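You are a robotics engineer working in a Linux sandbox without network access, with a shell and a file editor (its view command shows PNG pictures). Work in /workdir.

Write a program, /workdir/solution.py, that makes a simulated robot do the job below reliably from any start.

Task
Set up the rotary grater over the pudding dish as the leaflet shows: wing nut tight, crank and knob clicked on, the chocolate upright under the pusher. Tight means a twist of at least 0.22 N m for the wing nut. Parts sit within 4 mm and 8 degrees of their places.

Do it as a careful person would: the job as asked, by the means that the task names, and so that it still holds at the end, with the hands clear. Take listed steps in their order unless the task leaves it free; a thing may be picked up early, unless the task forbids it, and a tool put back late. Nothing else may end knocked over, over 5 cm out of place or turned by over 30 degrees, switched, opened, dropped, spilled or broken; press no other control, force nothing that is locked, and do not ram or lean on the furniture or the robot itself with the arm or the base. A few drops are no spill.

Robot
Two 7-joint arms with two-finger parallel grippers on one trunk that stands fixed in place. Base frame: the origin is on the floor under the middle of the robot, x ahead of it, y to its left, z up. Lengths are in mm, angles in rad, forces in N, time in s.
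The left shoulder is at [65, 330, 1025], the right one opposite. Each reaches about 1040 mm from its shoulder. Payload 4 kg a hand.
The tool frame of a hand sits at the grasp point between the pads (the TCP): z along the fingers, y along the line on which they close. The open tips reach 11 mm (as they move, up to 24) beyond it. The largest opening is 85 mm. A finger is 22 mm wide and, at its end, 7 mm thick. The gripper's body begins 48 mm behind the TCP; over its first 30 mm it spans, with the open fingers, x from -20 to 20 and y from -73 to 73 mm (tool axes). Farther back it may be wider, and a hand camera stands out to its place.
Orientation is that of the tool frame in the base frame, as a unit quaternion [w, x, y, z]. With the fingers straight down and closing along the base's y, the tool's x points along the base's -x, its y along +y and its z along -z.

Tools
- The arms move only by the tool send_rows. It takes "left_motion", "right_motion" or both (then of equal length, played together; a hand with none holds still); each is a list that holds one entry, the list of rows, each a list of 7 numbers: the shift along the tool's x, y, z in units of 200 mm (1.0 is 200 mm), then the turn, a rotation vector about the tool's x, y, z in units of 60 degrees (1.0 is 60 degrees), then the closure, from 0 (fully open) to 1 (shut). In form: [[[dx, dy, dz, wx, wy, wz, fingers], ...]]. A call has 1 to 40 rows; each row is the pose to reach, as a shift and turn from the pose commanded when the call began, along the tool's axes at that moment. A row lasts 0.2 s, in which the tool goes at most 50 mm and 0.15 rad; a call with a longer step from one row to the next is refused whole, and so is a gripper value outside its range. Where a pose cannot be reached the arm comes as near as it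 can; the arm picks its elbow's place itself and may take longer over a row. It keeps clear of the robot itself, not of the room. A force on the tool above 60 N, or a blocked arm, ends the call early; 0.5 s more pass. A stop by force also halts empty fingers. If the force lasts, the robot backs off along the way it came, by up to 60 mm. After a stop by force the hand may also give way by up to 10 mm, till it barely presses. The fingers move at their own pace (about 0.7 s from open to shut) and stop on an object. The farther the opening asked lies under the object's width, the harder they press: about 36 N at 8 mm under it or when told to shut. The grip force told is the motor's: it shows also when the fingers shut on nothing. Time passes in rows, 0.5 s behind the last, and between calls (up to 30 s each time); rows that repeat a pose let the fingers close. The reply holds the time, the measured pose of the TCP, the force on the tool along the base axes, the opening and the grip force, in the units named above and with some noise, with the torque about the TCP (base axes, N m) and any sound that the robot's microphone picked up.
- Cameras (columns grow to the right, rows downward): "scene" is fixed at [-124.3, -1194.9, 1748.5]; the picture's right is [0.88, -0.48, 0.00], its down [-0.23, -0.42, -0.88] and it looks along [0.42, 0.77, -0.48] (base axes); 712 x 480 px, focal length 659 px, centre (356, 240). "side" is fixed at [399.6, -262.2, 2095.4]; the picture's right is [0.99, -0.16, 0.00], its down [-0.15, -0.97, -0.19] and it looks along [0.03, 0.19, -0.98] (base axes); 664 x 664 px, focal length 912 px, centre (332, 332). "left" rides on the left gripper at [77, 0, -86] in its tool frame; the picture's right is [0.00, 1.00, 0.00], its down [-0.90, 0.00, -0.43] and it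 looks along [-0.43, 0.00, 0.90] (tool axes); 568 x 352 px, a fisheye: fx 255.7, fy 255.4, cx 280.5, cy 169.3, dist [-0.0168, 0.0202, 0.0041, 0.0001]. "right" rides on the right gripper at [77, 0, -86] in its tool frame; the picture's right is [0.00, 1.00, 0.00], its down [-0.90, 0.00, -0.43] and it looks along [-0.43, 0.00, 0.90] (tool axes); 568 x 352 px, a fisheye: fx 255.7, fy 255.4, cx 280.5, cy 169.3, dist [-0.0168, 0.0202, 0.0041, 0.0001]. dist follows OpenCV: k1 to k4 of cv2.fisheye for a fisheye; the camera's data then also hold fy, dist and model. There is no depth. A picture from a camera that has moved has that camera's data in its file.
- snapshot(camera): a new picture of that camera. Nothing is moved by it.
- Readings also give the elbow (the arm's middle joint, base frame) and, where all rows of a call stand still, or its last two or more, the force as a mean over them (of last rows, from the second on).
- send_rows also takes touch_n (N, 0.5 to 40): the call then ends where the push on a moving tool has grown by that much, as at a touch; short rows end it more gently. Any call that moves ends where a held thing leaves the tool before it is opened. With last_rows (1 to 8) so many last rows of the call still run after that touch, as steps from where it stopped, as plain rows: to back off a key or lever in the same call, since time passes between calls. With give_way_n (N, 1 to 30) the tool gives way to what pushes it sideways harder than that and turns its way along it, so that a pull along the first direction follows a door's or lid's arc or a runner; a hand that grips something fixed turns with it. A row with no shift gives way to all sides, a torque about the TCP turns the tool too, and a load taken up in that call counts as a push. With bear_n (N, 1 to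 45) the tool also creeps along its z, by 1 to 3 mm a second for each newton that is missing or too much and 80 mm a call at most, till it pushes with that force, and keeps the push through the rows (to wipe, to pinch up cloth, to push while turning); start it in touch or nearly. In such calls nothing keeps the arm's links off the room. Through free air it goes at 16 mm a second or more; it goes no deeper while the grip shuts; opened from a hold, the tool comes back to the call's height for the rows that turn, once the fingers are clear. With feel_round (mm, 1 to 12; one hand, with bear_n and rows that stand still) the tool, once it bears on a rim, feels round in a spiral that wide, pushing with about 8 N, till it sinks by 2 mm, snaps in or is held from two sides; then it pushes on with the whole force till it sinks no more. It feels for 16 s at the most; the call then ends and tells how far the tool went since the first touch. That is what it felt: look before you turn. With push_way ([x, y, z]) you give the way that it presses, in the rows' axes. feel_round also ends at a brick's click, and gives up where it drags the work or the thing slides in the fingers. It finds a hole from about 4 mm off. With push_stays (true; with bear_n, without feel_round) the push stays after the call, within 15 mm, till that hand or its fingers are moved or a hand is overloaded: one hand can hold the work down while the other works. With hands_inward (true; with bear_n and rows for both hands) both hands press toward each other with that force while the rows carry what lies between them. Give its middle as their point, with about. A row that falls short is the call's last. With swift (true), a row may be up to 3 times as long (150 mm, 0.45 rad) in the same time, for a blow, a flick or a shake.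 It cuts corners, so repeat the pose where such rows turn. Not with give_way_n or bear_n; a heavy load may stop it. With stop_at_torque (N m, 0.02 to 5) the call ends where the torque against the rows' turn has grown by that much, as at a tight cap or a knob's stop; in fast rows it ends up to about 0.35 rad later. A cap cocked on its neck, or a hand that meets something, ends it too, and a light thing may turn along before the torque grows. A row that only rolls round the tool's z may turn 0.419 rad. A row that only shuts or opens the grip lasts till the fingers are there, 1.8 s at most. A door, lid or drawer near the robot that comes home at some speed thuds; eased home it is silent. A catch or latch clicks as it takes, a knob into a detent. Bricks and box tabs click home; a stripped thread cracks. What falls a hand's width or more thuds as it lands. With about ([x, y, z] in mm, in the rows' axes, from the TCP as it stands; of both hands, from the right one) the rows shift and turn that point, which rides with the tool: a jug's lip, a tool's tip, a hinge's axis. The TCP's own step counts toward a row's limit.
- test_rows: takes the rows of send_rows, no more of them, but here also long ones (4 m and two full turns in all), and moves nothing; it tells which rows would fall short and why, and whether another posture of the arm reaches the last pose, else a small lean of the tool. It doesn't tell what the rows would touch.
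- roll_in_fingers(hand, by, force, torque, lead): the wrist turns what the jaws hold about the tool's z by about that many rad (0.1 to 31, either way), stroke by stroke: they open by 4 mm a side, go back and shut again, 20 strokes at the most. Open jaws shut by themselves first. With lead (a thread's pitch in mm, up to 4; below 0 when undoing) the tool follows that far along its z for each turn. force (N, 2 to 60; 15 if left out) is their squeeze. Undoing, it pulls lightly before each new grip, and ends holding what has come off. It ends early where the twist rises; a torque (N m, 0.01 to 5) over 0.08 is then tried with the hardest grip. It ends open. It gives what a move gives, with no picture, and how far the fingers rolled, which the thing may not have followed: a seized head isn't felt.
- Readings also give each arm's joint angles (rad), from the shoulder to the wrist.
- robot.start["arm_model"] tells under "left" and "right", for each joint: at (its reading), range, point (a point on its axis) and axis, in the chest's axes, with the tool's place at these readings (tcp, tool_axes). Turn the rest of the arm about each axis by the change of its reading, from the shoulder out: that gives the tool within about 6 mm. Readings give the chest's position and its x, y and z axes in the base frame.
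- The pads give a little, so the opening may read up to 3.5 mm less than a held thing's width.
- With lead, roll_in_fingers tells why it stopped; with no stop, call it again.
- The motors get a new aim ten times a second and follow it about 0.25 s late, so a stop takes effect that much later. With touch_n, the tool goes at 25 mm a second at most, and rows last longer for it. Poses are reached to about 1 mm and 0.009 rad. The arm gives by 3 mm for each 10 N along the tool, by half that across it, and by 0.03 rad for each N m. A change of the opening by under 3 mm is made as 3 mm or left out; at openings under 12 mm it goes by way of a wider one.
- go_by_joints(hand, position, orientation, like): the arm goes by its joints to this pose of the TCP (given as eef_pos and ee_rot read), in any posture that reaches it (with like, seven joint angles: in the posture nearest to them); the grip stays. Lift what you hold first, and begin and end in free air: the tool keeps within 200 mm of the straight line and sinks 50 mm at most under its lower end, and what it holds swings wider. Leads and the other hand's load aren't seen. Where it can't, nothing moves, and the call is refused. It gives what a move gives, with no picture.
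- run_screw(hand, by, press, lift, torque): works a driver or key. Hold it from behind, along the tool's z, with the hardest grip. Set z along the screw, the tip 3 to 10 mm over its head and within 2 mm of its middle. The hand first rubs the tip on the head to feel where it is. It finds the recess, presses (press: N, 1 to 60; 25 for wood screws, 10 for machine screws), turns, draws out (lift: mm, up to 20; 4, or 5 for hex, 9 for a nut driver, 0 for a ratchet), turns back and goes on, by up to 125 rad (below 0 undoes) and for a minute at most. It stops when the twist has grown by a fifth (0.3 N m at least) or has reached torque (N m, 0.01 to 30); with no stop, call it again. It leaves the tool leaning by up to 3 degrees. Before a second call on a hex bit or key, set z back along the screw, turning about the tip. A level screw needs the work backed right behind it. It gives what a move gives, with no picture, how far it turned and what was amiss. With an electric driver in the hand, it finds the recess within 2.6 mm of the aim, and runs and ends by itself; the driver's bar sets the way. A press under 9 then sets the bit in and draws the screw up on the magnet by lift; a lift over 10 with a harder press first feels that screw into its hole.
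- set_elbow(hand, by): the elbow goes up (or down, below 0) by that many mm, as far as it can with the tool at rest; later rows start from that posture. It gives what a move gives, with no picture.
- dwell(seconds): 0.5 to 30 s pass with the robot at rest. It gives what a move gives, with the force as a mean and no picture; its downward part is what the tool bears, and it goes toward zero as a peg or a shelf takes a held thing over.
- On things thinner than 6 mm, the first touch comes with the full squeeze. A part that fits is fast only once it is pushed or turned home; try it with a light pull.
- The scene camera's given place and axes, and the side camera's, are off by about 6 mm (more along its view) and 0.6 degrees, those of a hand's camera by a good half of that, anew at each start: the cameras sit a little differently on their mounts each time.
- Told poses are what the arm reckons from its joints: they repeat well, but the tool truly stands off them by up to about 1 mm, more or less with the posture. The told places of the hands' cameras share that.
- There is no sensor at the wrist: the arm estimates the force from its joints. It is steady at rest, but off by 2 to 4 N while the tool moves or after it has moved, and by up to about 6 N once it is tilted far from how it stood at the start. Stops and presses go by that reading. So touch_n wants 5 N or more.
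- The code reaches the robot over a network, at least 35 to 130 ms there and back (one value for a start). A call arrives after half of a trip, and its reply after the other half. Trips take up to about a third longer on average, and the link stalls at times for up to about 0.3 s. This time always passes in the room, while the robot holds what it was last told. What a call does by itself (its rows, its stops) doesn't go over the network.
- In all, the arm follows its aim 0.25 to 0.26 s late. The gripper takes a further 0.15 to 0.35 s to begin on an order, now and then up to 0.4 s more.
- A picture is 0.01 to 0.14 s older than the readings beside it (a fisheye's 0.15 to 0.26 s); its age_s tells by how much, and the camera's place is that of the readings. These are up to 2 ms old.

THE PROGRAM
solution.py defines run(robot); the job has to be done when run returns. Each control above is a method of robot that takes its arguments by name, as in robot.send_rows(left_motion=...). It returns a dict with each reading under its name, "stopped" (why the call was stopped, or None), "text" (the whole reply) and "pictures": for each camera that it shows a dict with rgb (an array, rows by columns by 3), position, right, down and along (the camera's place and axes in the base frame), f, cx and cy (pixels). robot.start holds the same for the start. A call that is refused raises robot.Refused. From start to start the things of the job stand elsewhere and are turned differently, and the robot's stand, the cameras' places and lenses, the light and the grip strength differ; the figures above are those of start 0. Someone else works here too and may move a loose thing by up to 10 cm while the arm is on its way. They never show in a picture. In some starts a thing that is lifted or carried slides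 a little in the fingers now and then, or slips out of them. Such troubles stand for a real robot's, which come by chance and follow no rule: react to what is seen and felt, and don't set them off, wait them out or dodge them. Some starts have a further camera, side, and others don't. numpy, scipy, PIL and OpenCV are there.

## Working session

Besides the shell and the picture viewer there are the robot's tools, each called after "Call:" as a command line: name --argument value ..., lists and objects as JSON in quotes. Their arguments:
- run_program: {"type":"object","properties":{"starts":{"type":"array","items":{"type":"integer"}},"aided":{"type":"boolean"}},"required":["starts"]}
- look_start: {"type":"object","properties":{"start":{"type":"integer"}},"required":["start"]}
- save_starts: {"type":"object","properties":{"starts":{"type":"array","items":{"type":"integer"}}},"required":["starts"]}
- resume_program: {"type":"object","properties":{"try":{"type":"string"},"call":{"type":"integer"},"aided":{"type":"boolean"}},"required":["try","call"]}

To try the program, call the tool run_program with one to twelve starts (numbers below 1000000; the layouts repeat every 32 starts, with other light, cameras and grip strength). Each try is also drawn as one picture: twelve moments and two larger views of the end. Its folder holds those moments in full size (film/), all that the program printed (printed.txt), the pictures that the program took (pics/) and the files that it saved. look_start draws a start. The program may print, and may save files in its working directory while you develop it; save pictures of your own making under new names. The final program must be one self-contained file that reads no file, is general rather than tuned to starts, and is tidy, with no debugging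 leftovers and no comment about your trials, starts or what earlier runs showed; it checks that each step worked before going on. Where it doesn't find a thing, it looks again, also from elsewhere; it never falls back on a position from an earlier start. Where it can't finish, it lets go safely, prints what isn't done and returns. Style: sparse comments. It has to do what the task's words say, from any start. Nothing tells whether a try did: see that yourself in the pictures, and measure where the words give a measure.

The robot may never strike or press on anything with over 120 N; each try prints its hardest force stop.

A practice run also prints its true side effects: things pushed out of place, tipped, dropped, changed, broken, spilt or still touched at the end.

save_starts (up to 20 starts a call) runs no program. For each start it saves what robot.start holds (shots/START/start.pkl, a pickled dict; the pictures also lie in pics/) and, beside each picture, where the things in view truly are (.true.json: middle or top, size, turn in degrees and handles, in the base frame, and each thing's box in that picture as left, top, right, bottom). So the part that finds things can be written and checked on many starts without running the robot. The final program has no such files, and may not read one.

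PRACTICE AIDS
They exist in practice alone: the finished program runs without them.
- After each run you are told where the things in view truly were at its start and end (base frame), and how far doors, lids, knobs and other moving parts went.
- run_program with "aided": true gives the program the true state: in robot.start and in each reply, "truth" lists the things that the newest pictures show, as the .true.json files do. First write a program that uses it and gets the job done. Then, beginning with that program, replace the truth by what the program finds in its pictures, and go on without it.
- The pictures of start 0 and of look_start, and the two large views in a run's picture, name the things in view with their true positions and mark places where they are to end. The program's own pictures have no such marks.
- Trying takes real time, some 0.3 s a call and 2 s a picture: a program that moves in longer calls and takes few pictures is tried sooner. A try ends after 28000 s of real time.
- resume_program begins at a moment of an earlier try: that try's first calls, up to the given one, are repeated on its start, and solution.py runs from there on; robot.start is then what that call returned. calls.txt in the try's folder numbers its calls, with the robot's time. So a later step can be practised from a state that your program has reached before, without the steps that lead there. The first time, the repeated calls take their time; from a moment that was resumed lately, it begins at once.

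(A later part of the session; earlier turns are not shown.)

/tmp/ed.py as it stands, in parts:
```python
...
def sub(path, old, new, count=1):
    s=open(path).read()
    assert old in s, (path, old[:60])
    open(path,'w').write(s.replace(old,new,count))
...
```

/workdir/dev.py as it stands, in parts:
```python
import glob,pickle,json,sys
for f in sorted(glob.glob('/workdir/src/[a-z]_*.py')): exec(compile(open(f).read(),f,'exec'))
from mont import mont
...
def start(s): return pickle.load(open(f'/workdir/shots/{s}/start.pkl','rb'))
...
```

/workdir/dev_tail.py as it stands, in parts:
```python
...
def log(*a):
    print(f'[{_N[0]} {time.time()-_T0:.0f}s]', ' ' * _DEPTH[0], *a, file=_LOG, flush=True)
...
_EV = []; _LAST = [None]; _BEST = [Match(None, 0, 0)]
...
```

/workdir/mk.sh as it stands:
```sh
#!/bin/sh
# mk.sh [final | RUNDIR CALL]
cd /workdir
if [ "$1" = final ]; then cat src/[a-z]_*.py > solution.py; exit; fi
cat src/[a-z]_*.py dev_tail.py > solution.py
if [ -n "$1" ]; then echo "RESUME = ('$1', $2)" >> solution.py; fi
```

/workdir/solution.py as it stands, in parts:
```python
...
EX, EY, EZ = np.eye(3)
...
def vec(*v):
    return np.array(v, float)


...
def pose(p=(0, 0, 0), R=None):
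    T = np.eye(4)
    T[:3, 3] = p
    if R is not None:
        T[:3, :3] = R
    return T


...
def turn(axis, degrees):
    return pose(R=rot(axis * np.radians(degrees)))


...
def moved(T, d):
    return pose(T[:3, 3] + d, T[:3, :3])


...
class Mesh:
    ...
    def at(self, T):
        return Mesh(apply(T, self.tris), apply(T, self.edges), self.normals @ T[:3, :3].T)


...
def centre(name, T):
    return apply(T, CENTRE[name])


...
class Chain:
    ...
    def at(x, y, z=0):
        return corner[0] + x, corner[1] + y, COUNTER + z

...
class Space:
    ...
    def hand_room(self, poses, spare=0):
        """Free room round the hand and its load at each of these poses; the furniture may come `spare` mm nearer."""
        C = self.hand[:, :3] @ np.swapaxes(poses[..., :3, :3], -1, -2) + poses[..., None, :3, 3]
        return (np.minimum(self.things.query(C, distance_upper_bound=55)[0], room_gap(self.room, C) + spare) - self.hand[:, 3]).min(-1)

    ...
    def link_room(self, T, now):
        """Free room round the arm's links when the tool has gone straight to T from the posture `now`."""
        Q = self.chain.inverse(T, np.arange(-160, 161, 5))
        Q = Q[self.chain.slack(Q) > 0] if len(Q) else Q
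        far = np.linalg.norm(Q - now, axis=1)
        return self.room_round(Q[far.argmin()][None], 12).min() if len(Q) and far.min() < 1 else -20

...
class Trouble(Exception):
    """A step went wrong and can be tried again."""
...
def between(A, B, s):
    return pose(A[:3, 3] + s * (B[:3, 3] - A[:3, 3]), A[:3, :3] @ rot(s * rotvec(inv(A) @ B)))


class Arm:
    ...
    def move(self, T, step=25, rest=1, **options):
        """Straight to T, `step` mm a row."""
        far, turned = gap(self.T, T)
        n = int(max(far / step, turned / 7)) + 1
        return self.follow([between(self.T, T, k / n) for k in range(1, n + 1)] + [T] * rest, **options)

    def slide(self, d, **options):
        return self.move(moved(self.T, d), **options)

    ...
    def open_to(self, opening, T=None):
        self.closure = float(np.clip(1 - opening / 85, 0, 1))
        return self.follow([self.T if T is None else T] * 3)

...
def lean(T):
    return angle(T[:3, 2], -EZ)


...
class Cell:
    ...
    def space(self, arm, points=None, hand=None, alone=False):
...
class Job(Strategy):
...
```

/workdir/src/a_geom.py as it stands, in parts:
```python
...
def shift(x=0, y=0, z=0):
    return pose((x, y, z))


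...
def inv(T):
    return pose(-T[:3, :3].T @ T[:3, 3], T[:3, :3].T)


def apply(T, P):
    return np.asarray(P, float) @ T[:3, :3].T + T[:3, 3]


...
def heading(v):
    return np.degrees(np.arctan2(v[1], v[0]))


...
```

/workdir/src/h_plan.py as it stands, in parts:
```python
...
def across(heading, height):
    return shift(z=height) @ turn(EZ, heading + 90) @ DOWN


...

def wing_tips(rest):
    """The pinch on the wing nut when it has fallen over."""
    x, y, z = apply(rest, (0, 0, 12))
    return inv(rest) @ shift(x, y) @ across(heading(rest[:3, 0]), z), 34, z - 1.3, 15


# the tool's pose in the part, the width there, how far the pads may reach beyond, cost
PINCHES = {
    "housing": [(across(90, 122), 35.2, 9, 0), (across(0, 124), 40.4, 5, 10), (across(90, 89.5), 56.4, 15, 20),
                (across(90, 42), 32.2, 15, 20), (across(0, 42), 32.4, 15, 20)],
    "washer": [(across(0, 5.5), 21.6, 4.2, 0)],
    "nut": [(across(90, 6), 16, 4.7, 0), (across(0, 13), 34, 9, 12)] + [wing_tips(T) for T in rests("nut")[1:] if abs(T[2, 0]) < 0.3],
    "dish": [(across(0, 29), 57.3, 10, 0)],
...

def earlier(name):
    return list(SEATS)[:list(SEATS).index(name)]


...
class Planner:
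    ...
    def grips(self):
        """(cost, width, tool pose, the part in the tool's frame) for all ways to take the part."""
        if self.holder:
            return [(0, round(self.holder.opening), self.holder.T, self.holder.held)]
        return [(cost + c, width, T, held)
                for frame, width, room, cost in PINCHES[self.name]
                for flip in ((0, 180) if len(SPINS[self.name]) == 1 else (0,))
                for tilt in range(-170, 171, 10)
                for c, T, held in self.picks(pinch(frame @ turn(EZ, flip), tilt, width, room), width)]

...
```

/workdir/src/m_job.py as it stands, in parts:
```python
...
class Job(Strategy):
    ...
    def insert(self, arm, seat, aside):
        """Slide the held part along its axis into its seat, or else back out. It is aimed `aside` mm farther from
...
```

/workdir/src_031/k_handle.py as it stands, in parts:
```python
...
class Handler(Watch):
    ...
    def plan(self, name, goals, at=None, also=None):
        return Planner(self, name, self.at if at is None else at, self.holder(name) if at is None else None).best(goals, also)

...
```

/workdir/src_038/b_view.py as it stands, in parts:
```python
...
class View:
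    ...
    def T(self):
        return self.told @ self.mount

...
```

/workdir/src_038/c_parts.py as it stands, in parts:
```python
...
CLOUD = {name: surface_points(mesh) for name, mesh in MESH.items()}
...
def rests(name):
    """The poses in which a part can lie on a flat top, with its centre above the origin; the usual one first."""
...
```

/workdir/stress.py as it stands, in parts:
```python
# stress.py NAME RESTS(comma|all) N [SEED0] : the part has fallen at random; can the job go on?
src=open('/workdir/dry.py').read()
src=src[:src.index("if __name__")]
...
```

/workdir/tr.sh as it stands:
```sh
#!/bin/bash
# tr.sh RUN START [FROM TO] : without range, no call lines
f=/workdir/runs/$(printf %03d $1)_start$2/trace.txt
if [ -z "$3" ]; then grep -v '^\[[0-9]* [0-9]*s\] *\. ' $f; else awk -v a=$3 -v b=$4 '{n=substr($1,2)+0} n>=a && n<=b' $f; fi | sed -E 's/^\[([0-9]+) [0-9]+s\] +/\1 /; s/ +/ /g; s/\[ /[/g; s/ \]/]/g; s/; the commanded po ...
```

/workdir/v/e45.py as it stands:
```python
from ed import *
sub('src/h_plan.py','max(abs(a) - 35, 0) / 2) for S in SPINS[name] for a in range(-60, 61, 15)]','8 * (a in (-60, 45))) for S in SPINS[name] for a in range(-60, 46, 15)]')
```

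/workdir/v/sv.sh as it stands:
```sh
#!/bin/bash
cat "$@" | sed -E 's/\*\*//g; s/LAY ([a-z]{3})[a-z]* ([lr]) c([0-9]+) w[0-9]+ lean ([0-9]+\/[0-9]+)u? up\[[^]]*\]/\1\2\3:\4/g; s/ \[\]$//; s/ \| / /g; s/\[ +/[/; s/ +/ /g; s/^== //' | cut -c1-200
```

```bash
cd /workdir && ./py - <<'EOF'
import sys; sys.path.insert(0,'/workdir')
from ed import *
sub('src/h_plan.py',''' + [wing_tips(T) for T in rests("nut")[1:] if abs(T[2, 0]) < 0.3],''',',')
sub('src/h_plan.py','''def wing_tips(rest):
    """The pinch on the wing nut when it has fallen over."""
    x, y, z = apply(rest, (0, 0, 12))
    return inv(rest) @ shift(x, y) @ across(heading(rest[:3, 0]), z), 34, z - 1.3, 15


''','')
sub('src/h_plan.py','''def earlier(name):''','''def pinches(name, T):
    """The pinches for a part at T; a wing nut that has fallen over is taken by its wing tips, just above the top."""
    if name != "nut" or T[2, 2] > 0.9 or abs(T[2, 0]) > 0.4:
        return PINCHES[name]
    x, y, z = apply(T, (0, 0, 12))
    return PINCHES[name] + [(inv(T) @ shift(x, y) @ across(heading(T[:3, 0]), z), 34, z - apply(T, CLOUD[name])[:, 2].min() - 1.3, 12)]


def earlier(name):''')
sub('src/h_plan.py','for frame, width, room, cost in PINCHES[self.name]','for frame, width, room, cost in pinches(self.name, self.start)')
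EOF
export OMP_NUM_THREADS=1 OPENBLAS_NUM_THREADS=1
mkdir -p /tmp/old && cp dev.py dry.py simw.py mont.py /tmp/old/ && sed -i 's#/workdir/src/#/workdir/src_038/#' /tmp/old/dev.py
(cd /tmp/old; PYTHONPATH=/tmp/old:$PYTHONPATH timeout 500 python dry.py 0 7 12 31 > /tmp/s5.txt 2>&1 &) ; timeout 500 ./py stress.py nut 2,4,5 5 > /tmp/s6.txt 2>&1;  v/sv.sh /tmp/s5.txt | sed -E 's/ [a-z]{3}[RL]\b//g; s/ tight[RL][0-9]+//; s/ lean / /g'; v/sv.sh /tmp/s6.txt
```

```text
0 92s 322 (57s) pusr12:20/20 crar35:10/10
7 47s 336 chor14:10/10 pusl15:20/20 nutl21:0/0
6 36s 46 nut r2 s0 at [154. 423.] gap 43 nutl56:30/15 nut r c30 w34 lean 60/30u OK
29 9s 45 nut r2 s1 at [78. 125.] gap 30 nutr61:20/23 nut r c39 w34 lean 10/80 OK
15 16s 46 nut r2 s2 at [244. 155.] gap 29 nutr59:10/32 nut r c32 w34 lean 10/80 OK
22 10s 38 nut r2 s3 at [-21. 431.] gap 72 nutr47:40/11 nut r c32 w34 lean 10/80 OK
12 17s 45 nut r2 s4 at [225. 282.] gap 21 nutl75:10/32 nut r c32 w34 lean 10/80 OK
22 6s 0 nut r4 s0 at [8. 373.] gap 6 LOST there is no way to take the nut
12 13s 22 nut r4 s1 at [212. 250.] gap 29 pusl11:0/0 LOST there is no way to take the nut
12 5s 23 nut r4 s2 at [221. 274.] gap 24 nut l c48 w34 lean 10/80 OK
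7 9s 48 nut r4 s3 at [221. 252.] gap 37 nutr62:10/10 nut l c32 w34 lean 60/30u OK
4 5s 41 nut r4 s4 at [29. 127.] gap 47 nutr48:0/0 nutR OK
0 4s 22 nut r5 s0 at [33. 141.] gap 35 nut l c30 w34 lean 20/70 OK
19 4s 24 nut r5 s1 at [-11. 312.] gap 40 nutR OK
10 4s 25 nut r5 s2 at [74. 85.] gap 72 nut l c31 w34 lean 20/70 OK
2 17s 47 nut r5 s3 at [175. 170.] gap 13 hopr10:20/20 crar28:0/0 LOST there is no way to take the nut
3 3s 19 nut r5 s4 at [81. 92.] gap 43 nut r c31 w34 lean 10/80 OK
```

```bash
cd /workdir && cat > exp_fall.py <<'EOF'

# dev only: let some parts fall over once, to try the recovery
CAP = 6000
_take0, _fallen, _rng = Job.take, set(), []
_P = dict(housing=0.2, washer=0.15, nut=0.7, dish=0.1, drum=0.25, crank=0.7, knob=0.1, hopper=0.35, chocolate=0.3, pusher=0.4)
def _take(self, plan):
    _take0(self, plan)
    arm, name = plan.arm, plan.name
    if not _rng: _rng.append(np.random.default_rng(int(self.robot.start['pictures']['scene']['rgb'].sum())))
    if name in _fallen: return
    _fallen.add(name)
    if _rng[0].random() > _P[name]: return
    c = pose(centre(name, self.at[name])); space = self.space(arm)
    for _ in range(30):
        a = _rng[0].random() * 2 * np.pi
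        T = shift(z=22) @ c @ turn(vec(np.cos(a), np.sin(a), 0), 28 if name in ('housing', 'drum') else 55) @ inv(c) @ arm.T
        if all(space.hand_room(between(moved(arm.T, 22 * EZ), T, s)) > 6 for s in (0.5, 1)) and space.link_room(T, arm.q) > 15 and lean(T) < 65:
            arm.slide(22 * EZ); arm.move(T); break
    w = arm.opening; log('DROP', name); _EV.append('DROP:' + name); _TROUBLES[0] = 0
    arm.holds = None; arm.open_to(min(85, w + 15)); arm.open_to(max(w - 8, 0)); arm.closure = 1.0; arm.holds = name
    raise Trouble(f'the {name} was let fall')
Job.take = _take
EOF
./mk.sh; cat exp_fall.py >> solution.py; ./py -c "import solution"; rm -f trace.txt
```

```text
(no output)
```

Call:
run_program --starts '[2,5,9,12,17,19,22,29]' --aided true

```text
start 2: the program ran to its end; ended at 1465 s after 755 calls; force stops 0; side effects: none; picture: runs/040_start2/film.png
truly, at the start (base frame, mm): grater base middle [549.0, 18.0, 927.0], turned -90.0 degrees; grater housing middle [498.0, 187.0, 965.0], turned 140.0 degrees; thick washer middle [434.0, -8.0, 904.0], turned -149.0 degrees; pudding dish middle [606.0, 202.0, 918.0], turned -70.0 degrees; grater drum middle [692.0, 93.0, 929.0], turned -112.0 degrees; grater hopper middle [709.0, -66.0, 920.0], turned 108.0 degrees; chocolate chunk middle [675.0, 0.0, 915.0], turned 171.0 degrees; grater pusher middle [710.0, -169.0, 928.0], turned -167.0 degrees; wing nut middle [639.0, -97.0, 909.0], turned 87.0 degrees; grater crank middle [560.0, -171.0, 915.0], turned 49.0 degrees; crank knob middle [439.0, -96.0, 912.0], turned -74.0 degrees
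truly, at the end (base frame, mm): grater base middle [548.0, 18.0, 927.0], turned -90.0 degrees; grater housing middle [541.0, -15.0, 983.0], turned -90.0 degrees; thick washer middle [506.0, -13.0, 929.0], turned 35.0 degrees; pudding dish middle [564.0, 55.0, 927.0], turned 176.0 degrees; grater drum middle [563.0, -14.0, 1007.0], turned -1.0 degrees; grater hopper middle [564.0, -12.0, 1057.0], turned 90.0 degrees; chocolate chunk middle [562.0, -9.0, 1045.0], turned 180.0 degrees; grater pusher middle [565.0, -12.0, 1088.0], turned -90.0 degrees; wing nut middle [506.0, -12.0, 942.0], turned -37.0 degrees; grater crank middle [563.0, -61.0, 983.0], turned -18.0 degrees; crank knob middle [563.0, -73.0, 956.0], turned 176.0 degrees; fridge door middle [361.0, 581.0, 1262.0], turned to 0.0 degrees (shut 0.0, open 112.0); oven mode dial middle [385.0, -379.0, 808.0], turned to 0.0 degrees (shut 0.0, open 270.0); front left knob middle [493.0, -474.0, 921.0], turned to 0.0 degrees (shut 0.0, open 160.0)
truly, parts that move: oven mode dial turns from 0 (shut) to 270 (open) degrees: 0 at the start, 0 to 0 on the way, 0 at the end; front left knob turns from 0 (shut) to 160 (open) degrees: 0 at the start, 0 to 0 on the way, 0 at the end; top left drawer unit drawer slides from 0 (shut) to 470 (open) mm: 0 at the start, 0 to 0 on the way, 0 at the end; fridge door turns from 0 (shut) to 112 (open) degrees: 0 at the start, 0 to 0 on the way, 0 at the end; back left knob turns from 0 (shut) to 160 (open) degrees: 0 at the start, 0 to 0 on the way, 0 at the end; second left drawer unit drawer slides from 0 (shut) to 470 (open) mm: 0 at the start, 0 to 0 on the way, 0 at the end
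trying again: the nut was let fall
trying again: the drum was let fall
trying again: the crank was let fall
trying again: the hopper was let fall
the grater is set up
summary DROP:nut find_missing turns6.32 DROP:drum find_missing DROP:crank find_missing set_down:crank set_down:crank DROP:hopper find_missing choc[-2.5 -2.  -0.9]
calls 755 real 1509 loose set()

start 5: the program ran to its end; ended at 1986 s after 945 calls; force stops 0; side effects: none; picture: runs/040_start5/film.png
truly, at the start (base frame, mm): grater base middle [477.0, 141.0, 927.0], turned -84.0 degrees; grater housing middle [545.0, 316.0, 965.0], turned -114.0 degrees; thick washer middle [656.0, 98.0, 904.0], turned 78.0 degrees; pudding dish middle [661.0, 295.0, 918.0], turned 4.0 degrees; grater drum middle [652.0, 182.0, 929.0], turned -88.0 degrees; grater hopper middle [574.0, -26.0, 920.0], turned -158.0 degrees; chocolate chunk middle [658.0, 26.0, 915.0], turned 112.0 degrees; grater pusher middle [393.0, -7.0, 928.0], turned 49.0 degrees; wing nut middle [453.0, -21.0, 909.0], turned -32.0 degrees; grater crank middle [649.0, -112.0, 915.0], turned 151.0 degrees; crank knob middle [527.0, -106.0, 912.0], turned -94.0 degrees; small burner cap middle [569.0, -302.0, 931.0], turned -90.0 degrees; small burner crown middle [569.0, -302.0, 923.0], turned -90.0 degrees; pan support middle [569.0, -302.0, 931.0], turned -90.0 degrees; front left knob middle [443.0, -374.0, 921.0], turned to 0.0 degrees (shut 0.0, open 160.0); back left knob middle [443.0, -427.0, 921.0], turned to 0.0 degrees (shut 0.0, open 160.0)
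truly, at the end (base frame, mm): grater base middle [476.0, 141.0, 927.0], turned -85.0 degrees; grater housing middle [474.0, 108.0, 983.0], turned -84.0 degrees; thick washer middle [438.0, 108.0, 929.0], turned -135.0 degrees; pudding dish middle [488.0, 180.0, 927.0], turned -113.0 degrees; grater drum middle [495.0, 111.0, 1007.0], turned 5.0 degrees; grater hopper middle [431.0, 177.0, 939.0], turned -83.0 degrees; chocolate chunk middle [158.0, 159.0, 57.0], turned 42.0 degrees; grater pusher middle [393.0, -7.0, 928.0], turned 49.0 degrees; wing nut middle [437.0, 107.0, 942.0], turned -167.0 degrees; grater crank middle [501.0, 64.0, 984.0], turned -3.0 degrees; crank knob middle [502.0, 52.0, 956.0], turned -175.0 degrees; drum rest middle [652.0, 185.0, 906.0], turned -79.0 degrees; top left drawer unit drawer middle [578.0, 108.0, 780.0], slid to 0.0 (shut 0.0, open 470.0); front left knob middle [443.0, -374.0, 921.0], turned to 0.0 degrees (shut 0.0, open 160.0); grater leaflet middle [816.0, 118.0, 1033.0], turned -90.0 degrees; oven mode dial middle [335.0, -279.0, 808.0], turned to 0.0 degrees (shut 0.0, open 270.0)
truly, parts that move: front left knob turns from 0 (shut) to 160 (open) degrees: 0 at the start, 0 to 0 on the way, 0 at the end; back left knob turns from 0 (shut) to 160 (open) degrees: 0 at the start, 0 to 0 on the way, 0 at the end; oven mode dial turns from 0 (shut) to 270 (open) degrees: 0 at the start, 0 to 0 on the way, 0 at the end; top left drawer unit drawer slides from 0 (shut) to 470 (open) mm: 0 at the start, 0 to 0 on the way, 0 at the end; fridge door turns from 0 (shut) to 112 (open) degrees: 0 at the start, 0 to 0 on the way, 0 at the end; second left drawer unit drawer slides from 0 (shut) to 470 (open) mm: 0 at the start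, 0 to 0 on the way, 0 at the end
trying again: the crank was let fall
trying again: the chocolate was let fall
trying again: the chocolate isn't in its place
trying again: the fingers have missed the chocolate
trying again: the fingers have missed the chocolate
trying again: stopped in row 3 (left hand): the force on the tool changed by as much as was asked; the commanded pose now lies on the row's line, as far along as the tool got
trying again: the chocolate can't be seen where expected
trying again: the chocolate can't be seen where expected
CAP
summary turns6.19 DROP:crank find_missing DROP:chocolate find_missing find_missing set_down:chocolate find_missing find_missing set_down:chocolate find_missing find_missing find_missing
calls 945 real 1996 loose {'chocolate', 'pusher'}

start 9: the program ran to its end; ended at 1518 s after 785 calls; force stops 0; side effects: none; picture: runs/040_start9/film.png
truly, at the start (base frame, mm): grater base middle [520.0, -47.0, 927.0], turned -88.0 degrees; grater housing middle [450.0, 159.0, 965.0], turned -90.0 degrees; thick washer middle [432.0, 75.0, 904.0], turned 27.0 degrees; pudding dish middle [630.0, 165.0, 918.0], turned -178.0 degrees; grater drum middle [645.0, 59.0, 929.0], turned -102.0 degrees; grater hopper middle [409.0, -179.0, 920.0], turned 169.0 degrees; chocolate chunk middle [669.0, -80.0, 915.0], turned -85.0 degrees; grater pusher middle [626.0, -174.0, 928.0], turned 109.0 degrees; wing nut middle [527.0, -244.0, 909.0], turned -107.0 degrees; grater crank middle [597.0, -247.0, 915.0], turned -140.0 degrees; crank knob middle [493.0, -189.0, 918.0], turned -101.0 degrees; small burner cap middle [569.0, -452.0, 931.0], turned -90.0 degrees; small burner crown middle [569.0, -452.0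, 923.0], turned -90.0 degrees; pan support middle [569.0, -452.0, 931.0], turned -90.0 degrees; front left knob middle [443.0, -524.0, 921.0], turned to 0.0 degrees (shut 0.0, open 160.0); drum rest middle [645.0, 62.0, 906.0], turned -93.0 degrees
truly, at the end (base frame, mm): grater base middle [519.0, -48.0, 927.0], turned -88.0 degrees; grater housing middle [513.0, -80.0, 983.0], turned -89.0 degrees; thick washer middle [477.0, -78.0, 929.0], turned -7.0 degrees; pudding dish middle [534.0, -9.0, 927.0], turned 26.0 degrees; grater drum middle [535.0, -78.0, 1007.0], turned 1.0 degrees; grater hopper middle [534.0, -77.0, 1057.0], turned 91.0 degrees; chocolate chunk middle [533.0, -76.0, 1044.0], turned -87.0 degrees; grater pusher middle [533.0, -76.0, 1087.0], turned 91.0 degrees; wing nut middle [477.0, -79.0, 942.0], turned -162.0 degrees; grater crank middle [536.0, -125.0, 984.0], turned -11.0 degrees; crank knob middle [537.0, -137.0, 956.0], turned 1.0 degrees; fridge door middle [311.0, 531.0, 1262.0], turned to 0.0 degrees (shut 0.0, open 112.0); oven mode dial middle [335.0, -429.0, 808.0], turned to 0.0 degrees (shut 0.0, open 270.0); front left knob middle [443.0, -524.0, 921.0], turned to 0.0 degrees (shut 0.0, open 160.0)
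truly, parts that move: front left knob turns from 0 (shut) to 160 (open) degrees: 0 at the start, 0 to 0 on the way, 0 at the end; oven mode dial turns from 0 (shut) to 270 (open) degrees: 0 at the start, 0 to 0 on the way, 0 at the end; top left drawer unit drawer slides from 0 (shut) to 470 (open) mm: 0 at the start, 0 to 0 on the way, 0 at the end; fridge door turns from 0 (shut) to 112 (open) degrees: 0 at the start, 0 to 0 on the way, 0 at the end; second left drawer unit drawer slides from 0 (shut) to 470 (open) mm: 0 at the start, 0 to 0 on the way, 0 at the end; back left knob turns from 0 (shut) to 160 (open) degrees: 0 at the start, 0 to 0 on the way, 0 at the end
trying again: the washer can't be seen where expected
trying again: the crank was let fall
trying again: the hopper was let fall
trying again: the chocolate has slipped out of the fingers
the grater is set up
summary find_missing turns6.25 DROP:crank find_missing set_down:pusher set_down:knob set_down:crank set_down:crank find_missing set_down:crank DROP:hopper find_missing find_missing choc[-1.4 -1.6  2.4]
calls 784 real 1588 loose set()

start 12: the program ran to its end; ended at 4973 s after 2817 calls; force stops 0; side effects: none; picture: runs/040_start12/film.png
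truly, at the start (base frame, mm): grater base middle [499.0, 118.0, 927.0], turned -90.0 degrees; grater housing middle [425.0, 272.0, 965.0], turned 73.0 degrees; thick washer middle [416.0, 347.0, 904.0], turned 68.0 degrees; pudding dish middle [561.0, 276.0, 918.0], turned -104.0 degrees; grater drum middle [649.0, 206.0, 929.0], turned -94.0 degrees; grater hopper middle [629.0, -60.0, 920.0], turned 123.0 degrees; chocolate chunk middle [641.0, 325.0, 915.0], turned -136.0 degrees; grater pusher middle [670.0, 114.0, 928.0], turned 142.0 degrees; wing nut middle [605.0, 75.0, 909.0], turned 91.0 degrees; grater crank middle [514.0, -75.0, 915.0], turned -66.0 degrees; crank knob middle [406.0, -67.0, 912.0], turned -159.0 degrees; small burner cap middle [569.0, -302.0, 931.0], turned -90.0 degrees; small burner crown middle [569.0, -302.0, 923.0], turned -90.0 degrees; pan support middle [569.0, -302.0, 931.0], turned -90.0 degrees; fridge door middle [311.0, 681.0, 1262.0], turned to 0.0 degrees (shut 0.0, open 112.0); front left knob middle [443.0, -374.0, 921.0], turned to 0.0 degrees (shut 0.0, open 160.0)
truly, at the end (base frame, mm): grater base middle [496.0, 118.0, 927.0], turned -91.0 degrees; grater housing middle [490.0, 86.0, 983.0], turned -91.0 degrees; thick washer middle [453.0, 89.0, 929.0], turned -6.0 degrees; pudding dish middle [561.0, 276.0, 918.0], turned -104.0 degrees; grater drum middle [649.0, 206.0, 929.0], turned -94.0 degrees; grater hopper middle [629.0, -60.0, 920.0], turned 123.0 degrees; chocolate chunk middle [641.0, 325.0, 915.0], turned -136.0 degrees; grater pusher middle [670.0, 114.0, 928.0], turned 142.0 degrees; wing nut middle [453.0, 89.0, 941.0], turned -61.0 degrees; grater crank middle [514.0, -75.0, 915.0],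 turned -66.0 degrees; crank knob middle [406.0, -67.0, 912.0], turned -159.0 degrees; top left drawer unit drawer middle [578.0, 108.0, 780.0], slid to 0.0 (shut 0.0, open 470.0); drum rest middle [649.0, 209.0, 906.0], turned -85.0 degrees; front left knob middle [443.0, -374.0, 921.0], turned to 0.0 degrees (shut 0.0, open 160.0); oven mode dial middle [335.0, -279.0, 808.0], turned to 0.0 degrees (shut 0.0, open 270.0); second left drawer unit drawer middle [578.0, 108.0, 636.0], slid to 0.0 (shut 0.0, open 470.0)
truly, parts that move: fridge door turns from 0 (shut) to 112 (open) degrees: 0 at the start, 0 to 0 on the way, -0 at the end; front left knob turns from 0 (shut) to 160 (open) degrees: 0 at the start, 0 to 0 on the way, 0 at the end; back left knob turns from 0 (shut) to 160 (open) degrees: 0 at the start, 0 to 0 on the way, 0 at the end; oven mode dial turns from 0 (shut) to 270 (open) degrees: 0 at the start, 0 to 0 on the way, 0 at the end; top left drawer unit drawer slides from 0 (shut) to 470 (open) mm: 0 at the start, 0 to 0 on the way, 0 at the end; second left drawer unit drawer slides from 0 (shut) to 470 (open) mm: 0 at the start, 0 to 0 on the way, 0 at the end
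trying again: the nut was let fall
trying again: the wing nut isn't tight yet
trying again: the wing nut isn't tight yet
trying again: the wing nut isn't tight yet
trying again: the wing nut isn't tight yet
trying again: the wing nut isn't tight yet
trying again: the wing nut isn't tight yet
CAP
summary set_down:nut DROP:nut find_missing
calls 2817 real 5422 loose {'crank', 'knob', 'dish', 'drum', 'pusher', 'hopper', 'chocolate'}

start 17: the program ran to its end; ended at 387 s after 199 calls; force stops 0; side effects: none; picture: runs/040_start17/film.png
truly, at the start (base frame, mm): grater base middle [504.0, 15.0, 927.0], turned -88.0 degrees; grater housing middle [420.0, 185.0, 965.0], turned -18.0 degrees; thick washer middle [402.0, 20.0, 904.0], turned -25.0 degrees; pudding dish middle [570.0, 192.0, 918.0], turned 66.0 degrees; grater drum middle [660.0, 52.0, 929.0], turned -102.0 degrees; grater hopper middle [391.0, -155.0, 920.0], turned -101.0 degrees; chocolate chunk middle [376.0, -69.0, 915.0], turned 14.0 degrees; grater pusher middle [527.0, -155.0, 928.0], turned -29.0 degrees; wing nut middle [614.0, -199.0, 909.0], turned -1.0 degrees; grater crank middle [628.0, -110.0, 915.0], turned 23.0 degrees; crank knob middle [469.0, -169.0, 912.0], turned 160.0 degrees; drum rest middle [661.0, 55.0, 906.0], turned -93.0 degrees; small burner cap middle [569.0, -402.0, 931.0], turned -90.0 degrees; front left knob middle [443.0, -474.0, 921.0], turned to 0.0 degrees (shut 0.0, open 160.0); small burner crown middle [569.0, -402.0, 923.0], turned -90.0 degrees; pan support middle [569.0, -402.0, 931.0], turned -90.0 degrees
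truly, at the end (base frame, mm): grater base middle [504.0, 15.0, 927.0], turned -88.0 degrees; grater housing middle [499.0, -18.0, 983.0], turned -88.0 degrees; thick washer middle [463.0, -16.0, 929.0], turned -28.0 degrees; pudding dish middle [570.0, 192.0, 918.0], turned 66.0 degrees; grater drum middle [660.0, 52.0, 929.0], turned -102.0 degrees; grater hopper middle [391.0, -155.0, 920.0], turned -101.0 degrees; chocolate chunk middle [376.0, -69.0, 915.0], turned 14.0 degrees; grater pusher middle [527.0, -155.0, 928.0], turned -29.0 degrees; wing nut middle [608.0, -164.0, 908.0], turned 126.0 degrees; grater crank middle [628.0, -110.0, 915.0], turned 23.0 degrees; crank knob middle [469.0, -169.0, 912.0], turned 160.0 degrees; fridge door middle [311.0, 581.0, 1262.0], turned to 0.0 degrees (shut 0.0, open 112.0); oven mode dial middle [335.0, -379.0, 808.0], turned to 0.0 degrees (shut 0.0, open 270.0); front left knob middle [443.0, -474.0, 921.0], turned to 0.0 degrees (shut 0.0, open 160.0); back left knob middle [443.0, -527.0, 921.0], turned to 0.0 degrees (shut 0.0, open 160.0)
truly, parts that move: front left knob turns from 0 (shut) to 160 (open) degrees: 0 at the start, 0 to 0 on the way, 0 at the end; back left knob turns from 0 (shut) to 160 (open) degrees: 0 at the start, 0 to 0 on the way, 0 at the end; oven mode dial turns from 0 (shut) to 270 (open) degrees: 0 at the start, 0 to 0 on the way, 0 at the end; top left drawer unit drawer slides from 0 (shut) to 470 (open) mm: 0 at the start, 0 to 0 on the way, 0 at the end; fridge door turns from 0 (shut) to 112 (open) degrees: 0 at the start, 0 to 0 on the way, 0 at the end; second left drawer unit drawer slides from 0 (shut) to 470 (open) mm: 0 at the start, 0 to 0 on the way, 0 at the end
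trying again: the nut was let fall
giving up: can't find the nut
not done: the nut isn't mounted; the dish isn't mounted; the drum isn't mounted; the crank isn't mounted; the knob isn't mounted; the hopper isn't mounted; the chocolate isn't mounted; the pusher isn't mounted; the wing nut isn't tight
summary DROP:nut find_missing
calls 199 real 482 loose {'dish', 'pusher', 'crank', 'hopper', 'knob', 'nut', 'chocolate', 'drum'}

start 19: the program ran to its end; ended at 1134 s after 585 calls; force stops 0; side effects: none; picture: runs/040_start19/film.png
truly, at the start (base frame, mm): grater base middle [499.0, 18.0, 927.0], turned -90.0 degrees; grater housing middle [483.0, 188.0, 965.0], turned -35.0 degrees; thick washer middle [407.0, -100.0, 904.0], turned 173.0 degrees; pudding dish middle [598.0, 210.0, 918.0], turned -93.0 degrees; grater drum middle [640.0, 107.0, 929.0], turned -100.0 degrees; grater hopper middle [653.0, -66.0, 920.0], turned -56.0 degrees; chocolate chunk middle [616.0, 25.0, 915.0], turned -49.0 degrees; grater pusher middle [650.0, -185.0, 928.0], turned -167.0 degrees; wing nut middle [385.0, 75.0, 909.0], turned 65.0 degrees; grater crank middle [520.0, -162.0, 915.0], turned 56.0 degrees; crank knob middle [454.0, -127.0, 912.0], turned -73.0 degrees; small burner cap middle [569.0, -402.0, 931.0], turned -90.0 degrees; fridge door middle [311.0, 581.0, 1262.0], turned to 0.0 degrees (shut 0.0, open 112.0); drum rest middle [640.0, 110.0, 906.0], turned -91.0 degrees; small burner crown middle [569.0, -402.0, 923.0], turned -90.0 degrees; pan support middle [569.0, -402.0, 931.0], turned -90.0 degrees
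truly, at the end (base frame, mm): grater base middle [497.0, 18.0, 927.0], turned -91.0 degrees; grater housing middle [491.0, -14.0, 983.0], turned -90.0 degrees; thick washer middle [456.0, -12.0, 929.0], turned 162.0 degrees; pudding dish middle [514.0, 55.0, 927.0], turned 108.0 degrees; grater drum middle [513.0, -13.0, 1007.0], turned -1.0 degrees; grater hopper middle [513.0, -13.0, 1057.0], turned -90.0 degrees; chocolate chunk middle [512.0, -11.0, 1044.0], turned -91.0 degrees; grater pusher middle [511.0, -12.0, 1087.0], turned -90.0 degrees; wing nut middle [455.0, -12.0, 942.0], turned -16.0 degrees; grater crank middle [513.0, -60.0, 984.0], turned -7.0 degrees; crank knob middle [513.0, -72.0, 956.0], turned 0.0 degrees; fridge door middle [311.0, 581.0, 1262.0], turned to 0.0 degrees (shut 0.0, open 112.0); oven mode dial middle [335.0, -379.0, 808.0], turned to 0.0 degrees (shut 0.0, open 270.0); front left knob middle [443.0, -474.0, 921.0], turned to 0.0 degrees (shut 0.0, open 160.0); back left knob middle [443.0, -527.0, 921.0], turned to 0.0 degrees (shut 0.0, open 160.0)
truly, parts that move: fridge door turns from 0 (shut) to 112 (open) degrees: 0 at the start, 0 to 0 on the way, 0 at the end; oven mode dial turns from 0 (shut) to 270 (open) degrees: 0 at the start, 0 to 0 on the way, 0 at the end; front left knob turns from 0 (shut) to 160 (open) degrees: 0 at the start, 0 to 0 on the way, 0 at the end; back left knob turns from 0 (shut) to 160 (open) degrees: 0 at the start, 0 to 0 on the way, 0 at the end; top left drawer unit drawer slides from 0 (shut) to 470 (open) mm: 0 at the start, 0 to 0 on the way, 0 at the end; second left drawer unit drawer slides from 0 (shut) to 470 (open) mm: 0 at the start, 0 to 0 on the way, 0 at the end
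trying again: the nut was let fall
trying again: the knob lies otherwise than thought
trying again: the pusher was let fall
the grater is set up
summary DROP:nut find_missing turns6.19 set_down:knob choc[-1.5 -1.  -1.2] DROP:pusher find_missing
calls 585 real 1246 loose set()

start 22: the program ran to its end; ended at 333 s after 145 calls; force stops 0; side effects: none; picture: runs/040_start22/film.png
truly, at the start (base frame, mm): grater base middle [488.0, 19.0, 927.0], turned -89.0 degrees; grater housing middle [463.0, 200.0, 965.0], turned -90.0 degrees; thick washer middle [389.0, -94.0, 904.0], turned -84.0 degrees; pudding dish middle [569.0, 195.0, 918.0], turned 27.0 degrees; grater drum middle [625.0, 72.0, 929.0], turned -83.0 degrees; grater hopper middle [556.0, -154.0, 920.0], turned 92.0 degrees; chocolate chunk middle [630.0, -87.0, 915.0], turned -61.0 degrees; grater pusher middle [630.0, -206.0, 928.0], turned -102.0 degrees; wing nut middle [369.0, 180.0, 909.0], turned 80.0 degrees; grater crank middle [425.0, -160.0, 915.0], turned -140.0 degrees; crank knob middle [503.0, -214.0, 912.0], turned 104.0 degrees; drum rest middle [624.0, 75.0, 906.0], turned -75.0 degrees; top left drawer unit drawer middle [578.0, 8.0, 780.0], slid to 0.0 (shut 0.0, open 470.0); small burner cap middle [569.0, -402.0, 931.0], turned -90.0 degrees; small burner crown middle [569.0, -402.0, 923.0], turned -90.0 degrees; pan support middle [569.0, -402.0, 931.0], turned -90.0 degrees
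truly, at the end (base frame, mm): grater base middle [488.0, 19.0, 927.0], turned -89.0 degrees; grater housing middle [395.0, 146.0, 929.0], turned -122.0 degrees; thick washer middle [389.0, -94.0, 904.0], turned -84.0 degrees; pudding dish middle [569.0, 195.0, 918.0], turned 27.0 degrees; grater drum middle [625.0, 72.0, 929.0], turned -83.0 degrees; grater hopper middle [556.0, -154.0, 920.0], turned 92.0 degrees; chocolate chunk middle [630.0, -87.0, 915.0], turned -61.0 degrees; grater pusher middle [630.0, -206.0, 928.0], turned -102.0 degrees; wing nut middle [369.0, 180.0, 909.0], turned 80.0 degrees; grater crank middle [425.0, -160.0, 915.0], turned -140.0 degrees; crank knob middle [503.0, -214.0, 912.0], turned 104.0 degrees; fridge door middle [311.0, 581.0, 1262.0], turned to 0.0 degrees (shut 0.0, open 112.0); oven mode dial middle [335.0, -379.0, 808.0], turned to 0.0 degrees (shut 0.0, open 270.0); front left knob middle [443.0, -474.0, 921.0], turned to 0.0 degrees (shut 0.0, open 160.0); back left knob middle [443.0, -527.0, 921.0], turned to 0.0 degrees (shut 0.0, open 160.0)
truly, parts that move: top left drawer unit drawer slides from 0 (shut) to 470 (open) mm: 0 at the start, 0 to 0 on the way, 0 at the end; oven mode dial turns from 0 (shut) to 270 (open) degrees: 0 at the start, 0 to 0 on the way, 0 at the end; front left knob turns from 0 (shut) to 160 (open) degrees: 0 at the start, 0 to 0 on the way, 0 at the end; back left knob turns from 0 (shut) to 160 (open) degrees: 0 at the start, 0 to 0 on the way, 0 at the end; fridge door turns from 0 (shut) to 112 (open) degrees: 0 at the start, 0 to 0 on the way, 0 at the end; second left drawer unit drawer slides from 0 (shut) to 470 (open) mm: 0 at the start, 0 to 0 on the way, 0 at the end
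trying again: the housing was let fall
giving up: can't find the housing
not done: the housing isn't mounted; the washer isn't mounted; the nut isn't mounted; the dish isn't mounted; the drum isn't mounted; the crank isn't mounted; the knob isn't mounted; the hopper isn't mounted; the chocolate isn't mounted; the pusher isn't mounted; the wing nut isn't tight
summary DROP:housing find_missing
calls 145 real 426 loose {'drum', 'crank', 'dish', 'washer', 'chocolate', 'nut', 'hopper', 'pusher', 'housing', 'knob'}

start 29: the program ran to its end; ended at 362 s after 162 calls; force stops 0; side effects: none; picture: runs/040_start29/film.png
truly, at the start (base frame, mm): grater base middle [476.0, -101.0, 927.0], turned -75.0 degrees; grater housing middle [400.0, 78.0, 965.0], turned -15.0 degrees; thick washer middle [519.0, 104.0, 904.0], turned 51.0 degrees; pudding dish middle [629.0, 111.0, 918.0], turned -87.0 degrees; grater drum middle [624.0, -38.0, 929.0], turned -127.0 degrees; grater hopper middle [618.0, -276.0, 920.0], turned 116.0 degrees; chocolate chunk middle [529.0, 42.0, 915.0], turned 142.0 degrees; grater pusher middle [695.0, -328.0, 928.0], turned 38.0 degrees; wing nut middle [478.0, -266.0, 909.0], turned -42.0 degrees; grater crank middle [555.0, -323.0, 915.0], turned 99.0 degrees; crank knob middle [610.0, -131.0, 912.0], turned -61.0 degrees; fridge door middle [311.0, 481.0, 1262.0], turned to 0.0 degrees (shut 0.0, open 112.0)
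truly, at the end (base frame, mm): grater base middle [476.0, -101.0, 927.0], turned -75.0 degrees; grater housing middle [440.0, 43.0, 929.0], turned -21.0 degrees; thick washer middle [519.0, 104.0, 904.0], turned 51.0 degrees; pudding dish middle [629.0, 111.0, 918.0], turned -87.0 degrees; grater drum middle [624.0, -38.0, 929.0], turned -127.0 degrees; grater hopper middle [618.0, -276.0, 920.0], turned 116.0 degrees; chocolate chunk middle [541.0, 39.0, 915.0], turned 143.0 degrees; grater pusher middle [695.0, -328.0, 928.0], turned 38.0 degrees; wing nut middle [478.0, -266.0, 909.0], turned -42.0 degrees; grater crank middle [555.0, -323.0, 915.0], turned 99.0 degrees; crank knob middle [610.0, -131.0, 912.0], turned -61.0 degrees; fridge door middle [311.0, 481.0, 1262.0], turned to 0.0 degrees (shut 0.0, open 112.0); oven mode dial middle [335.0, -479.0, 808.0], turned to 0.0 degrees (shut 0.0, open 270.0)
truly, parts that move: fridge door turns from 0 (shut) to 112 (open) degrees: 0 at the start, 0 to 0 on the way, 0 at the end; oven mode dial turns from 0 (shut) to 270 (open) degrees: 0 at the start, 0 to 0 on the way, 0 at the end; top left drawer unit drawer slides from 0 (shut) to 470 (open) mm: 0 at the start, 0 to 0 on the way, 0 at the end; front left knob turns from 0 (shut) to 160 (open) degrees: 0 at the start, 0 to 0 on the way, 0 at the end; second left drawer unit drawer slides from 0 (shut) to 470 (open) mm: 0 at the start, 0 to 0 on the way, 0 at the end
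trying again: the housing was let fall
giving up: can't find the housing
not done: the housing isn't mounted; the washer isn't mounted; the nut isn't mounted; the dish isn't mounted; the drum isn't mounted; the crank isn't mounted; the knob isn't mounted; the hopper isn't mounted; the chocolate isn't mounted; the pusher isn't mounted; the wing nut isn't tight
summary DROP:housing find_missing
calls 162 real 439 loose {'washer', 'housing', 'hopper', 'chocolate', 'dish', 'drum', 'knob', 'crank', 'pusher', 'nut'}
```

```bash
cd /workdir && ./mk.sh final
W=170 ./tr.sh 40 12 | awk '/DROP/{on=1} on' | grep -v strain | head -42; echo; W=170 ./tr.sh 40 22 | awk '/DROP/{on=1} on' | head -14
```

```text
56 DROP nut
58 !! set_down Trouble('the nut was let fall')
58 recover
60 step
60 find_missing
78 recognise base housing drum dish hopper crank pusher chocolate knob washer nut False
78 missing {'nut'}
78 recognise base housing drum dish hopper crank pusher chocolate knob washer nut True
78 missing {'nut'}
78 recognise base housing drum dish hopper crank pusher chocolate knob washer nut True
78 missing {'nut'}
91 recognise base housing drum dish hopper crank pusher chocolate knob washer nut False
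91 found nut [624.7 59.7 907.3] [0. -0. 1.] err [1.7 -0.3 0.3] tilt 180 yaw -147.0
91 missing set()
97 locate nut M(0.55,66.0) True moved [1.2 0.2 0.] 5.7deg err [3. -0.2 0.3] tilt 180 yaw -147.0
97 recognise base housing drum dish hopper crank pusher chocolate knob washer nut True
97 missing set()
97 recognise base housing drum dish hopper crank pusher chocolate knob washer nut True
97 missing set()
97 step
97 next_move housing
97 next_move -> <housing left c12 w35 lean 0/0 cam 0.0 n9 to [515.9 88.6 918.1]> True
97 seat <housing left c12 w35 lean 0/0 cam 0.0 n9 to [515.9 88.6 918.1]>
97 take <housing left c12 w35 lean 0/0 cam 0.0 n9 to [515.9 88.6 918.1]>
111 locate housing M(0.80,300.0) True moved [-1.1 0. -0.1] 0.3deg err [-1. 1.2 0.] tilt 0 yaw 73.0
124 aim <housing left c12 w35 lean 0/0 cam 0.0 n9 to [515.9 88.6 918.1]> 
126 locate_in_hand housing M(0.67,274.0) 0.67 moved [0.7 1.3 -0.9] 0.4deg err [-0.1 1.7 -0.6] tilt 1 yaw -90.0
126 locate_assembly base M(0.84,47.41879151146861) moved [-0. 2.2 -0.1] 0.0deg err [0.8 2.5 0.4] tilt 0 yaw -90.0
126 insert left 
128 insert -> True
128 let_go left
133 sits housing M(0.75,324.0) moved [-1.2 -1.5 -0.6] 0.5deg err [2. 2.3 -0.2] tilt 0 yaw -90.0
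133 step
133 next_move washer
133 next_move -> <washer right c24 w22 lean 50/50 cam 0.8 n6 to [457.7 90.8 924.6]> True
133 seat <washer right c24 w22 lean 50/50 cam 0.8 n6 to [457.7 90.8 924.6]>
133 take <washer right c24 w22 lean 50/50 cam 0.8 n6 to [457.7 90.8 924.6]>
147 locate washer M(0.88,45.0) True moved [-0.2 -1.2 0.] 0.7deg err [-0.3 0.1 -0.1] tilt 0 yaw 68.0
157 aim <washer right c24 w22 lean 50/50 cam 0.8 n6 to [457.7 90.8 924.6]> 
159 locate_in_hand washer M(0.85,45.0) 0.85 moved [0.4 -0.2 0.2] 0.3deg err [-0.3 -0.1 0.5] tilt 0 yaw -7.0
159 locate_assembly base M(0.92,140.8034607815244) moved [-0.7 -2.6 0.1] 0.3deg err [0.2 -0.1 0.5] tilt 0 yaw -90.0
159 insert right 

54 DROP housing
56 !! seat Trouble('the housing was let fall')
56 recover
58 step
58 find_missing
70 recognise base housing drum dish hopper crank pusher chocolate knob washer nut False
70 missing {'housing'}
70 recognise base housing drum dish hopper crank pusher chocolate knob washer nut True
70 found housing [404.3 132.3 929.7] [-1. -0. 0.] err [0.7 2.7 1.6] tilt 76 yaw -122.0
70 missing set()
75 locate housing M(0.37,300.0) False moved [0. 0. 0.] 0.0deg err [0.7 2.7 1.6] tilt 76 yaw -122.0
75 recognise base housing drum dish hopper crank pusher chocolate knob washer nut True
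75 missing {'housing'}
93 recognise base housing drum dish hopper crank pusher chocolate knob washer nut False
```

```bash
cd /workdir && W=150 ./tr.sh 40 5 | awk '/DROP chocolate/{on=1} on' | grep -v -E "^[0-9]+ (step|recover|next_move [a-z]|recognise|missing|lay_anew [a-z]|let_go|aim|seat |set_down )" | head -60
```

```text
477 DROP chocolate
479 !! seat Trouble('the chocolate was let fall')
481 find_missing
493 found chocolate [679.7 37.7 915.] [-0. -0. 1.] err [0.7 1.7 4.] tilt 90 yaw 113.0
497 locate chocolate M(0.73,65.0) True moved [-4.9 -3.6 -0.] 0.1deg err [-4.2 -1.9 4.] tilt 90 yaw 113.0
497 next_move -> <chocolate left c9 w22 lean 30/30 cam 0.5 n6 to [494.8 113.4 1058.]> True
497 take <chocolate left c9 w22 lean 30/30 cam 0.5 n6 to [494.8 113.4 1058.]>
502 locate chocolate M(0.74,50.0) True moved [3.9 2.1 -0.] 0.2deg err [-0.3 0.2 4.] tilt 90 yaw 113.0
514 locate_in_hand chocolate M(0.72,28.0) 0.72 moved [0.7 0.1 -0.1] 4.7deg err [-0.2 -0.2 3.4] tilt 90 yaw 95.0
514 locate_assembly base M(0.79,89.1901102866195) moved [0.2 -0.3 -0.] 0.1deg err [0.3 0.3 0.4] tilt 0 yaw -85.0
514 insert left 
519 insert -> False
521 locate_in_hand chocolate M(0.76,31.0) 0.54 moved [-0.2 -0. 0.1] 0.2deg err [4.8 0.9 2.9] tilt 117 yaw 96.0
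521 locate_assembly base M(0.79,99.18293733951658) moved [-1.1 0. 0.] 0.2deg err [-0.8 0.3 0.4] tilt 0 yaw -85.0
521 insert left 1.50
526 insert -> False
528 locate_in_hand chocolate M(0.73,28.0) 0.68 moved [-0.9 -0.1 0.3] 0.3deg err [6.4 1. 1.9] tilt 132 yaw 96.0
528 locate_assembly base M(0.45,101.93510140900099) moved [1. 0. -0.] 0.1deg err [0.2 0.3 0.4] tilt 0 yaw -85.0
528 insert left -1.50
533 insert -> False
535 locate_in_hand chocolate M(0.70,28.0) 0.70 moved [-0.6 -0.1 0.2] 0.1deg err [6.3 1.2 1.7] tilt 132 yaw 96.0
535 locate_assembly base M(0.71,91.44388806036474) moved [-1.1 0.1 0.] 0.0deg err [-0.9 0.4 0.4] tilt 0 yaw -85.0
535 insert left 
539 insert -> True
544 sits chocolate M(0.00,0) False moved [0. 0. 0.] 0.0deg err [11.7 3.3 -18.3] tilt 174 yaw 96.0
550 sits chocolate M(0.00,0) False moved [0. 0. 0.] 0.0deg err [11.7 3.3 -18.3] tilt 174 yaw 96.0
559 sits chocolate M(0.00,0) False moved [0. 0. 0.] 0.0deg err [11.7 3.3 -18.3] tilt 174 yaw 96.0
569 sits chocolate M(0.00,0) False moved [0. 0. 0.] 0.0deg err [11.7 3.3 -18.3] tilt 174 yaw 96.0
569 find_missing
665 found chocolate [432.7 105. 929.2] [0. -1. 0.] err [-49.3 -5. -134.8] tilt 174 yaw 96.0
669 locate chocolate M(0.52,61.0) True moved [1.1 0.5 0.] 2.6deg err [-48.1 -4.5 -134.8] tilt 174 yaw 96.0
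669 !! confirm Trouble("the chocolate isn't in its place")
669 make_way chocolate
669 lay_anew -> <chocolate right c62 w22 lean 20/70 cam 0.9 n8 to [608. 33. 900.]>
669 next_move -> <chocolate right c62 w22 lean 20/70 cam 0.9 n8 to [608. 33. 900.]> False
669 take <chocolate right c62 w22 lean 20/70 cam 0.9 n8 to [608. 33. 900.]>
677 locate chocolate M(0.52,67.0) True moved [-0.3 -0. -0.] 0.1deg err [-48.4 -4.6 -134.8] tilt 174 yaw 96.0
680 !! take Trouble('the fingers have missed the chocolate')
683 find_missing
693 found chocolate [428.4 108. 933.] [0. -0. 1.] err [-53.6 -2. -131.] tilt 173 yaw 96.0
697 locate chocolate M(0.41,66.0) False moved [0. 0. 0.] 0.0deg err [-53.6 -2. -131.] tilt 173 yaw 96.0
697 found chocolate [428.2 109.4 929.2] [0. -1. 0.] err [-53.8 -0.6 -134.8] tilt 173 yaw 96.0
701 locate chocolate M(0.46,62.0) False moved [0. 0. 0.] 0.0deg err [-53.8 -0.6 -134.8] tilt 173 yaw 96.0
714 found chocolate [338.5 -66.3 911.2] [0. -1. -0.] err [-143.5 -176.3 -152.8] tilt 173 yaw 96.0
718 locate chocolate M(0.28,71.0) False moved [0. 0. 0.] 0.0deg err [-143.5 -176.3 -152.8] tilt 173 yaw 96.0
767 found chocolate [432.4 108.9 929.2] [0. -1. -0.] err [-49.6 -1.1 -134.8] tilt 173 yaw 96.0
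771 locate chocolate M(0.57,62.0) True moved [1.2 -3. 0.] 0.0deg err [-48.3 -4.1 -134.8] tilt 173 yaw 96.0
771 next_move -> <chocolate right c71 w22 lean 30/60 cam 0.9 n9 to [493.7 113.3 1058.]> True
771 take <chocolate right c71 w22 lean 30/60 cam 0.9 n9 to [493.7 113.3 1058.]>
779 locate chocolate M(0.57,67.0) True moved [-0.3 -0.3 -0.] 0.9deg err [-48.6 -4.4 -134.8] tilt 173 yaw 96.0
782 !! take Trouble('the fingers have missed the chocolate')
785 find_missing
795 found chocolate [428.3 107.7 933.] [0. 0. 1.] err [-53.7 -2.3 -131.] tilt 173 yaw 96.0
800 locate chocolate M(0.42,66.0) False moved [0. 0. 0.] 0.0deg err [-53.7 -2.3 -131.] tilt 173 yaw 96.0
800 found chocolate [428. 109.7 929.2] [0. -1. 0.] err [-54. -0.3 -134.8] tilt 173 yaw 96.0
804 locate chocolate M(0.48,51.0) False moved [0. 0. 0.] 0.0deg err [-54. -0.3 -134.8] tilt 173 yaw 96.0
818 found chocolate [338.6 -67.4 911.2] [-0. -1. -0.] err [-143.4 -177.4 -152.8] tilt 173 yaw 96.0
822 locate chocolate M(0.07,71.0) False moved [0. 0. 0.] 0.0deg err [-143.4 -177.4 -152.8] tilt 173 yaw 96.0
847 found chocolate [338.7 -67.3 911.2] [0. -1. -0.] err [-143.3 -177.3 -152.8] tilt 173 yaw 96.0
854 locate chocolate M(0.54,72.0) False moved [0. 0. 0.] 0.0deg err [-143.3 -177.3 -152.8] tilt 173 yaw 96.0
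```

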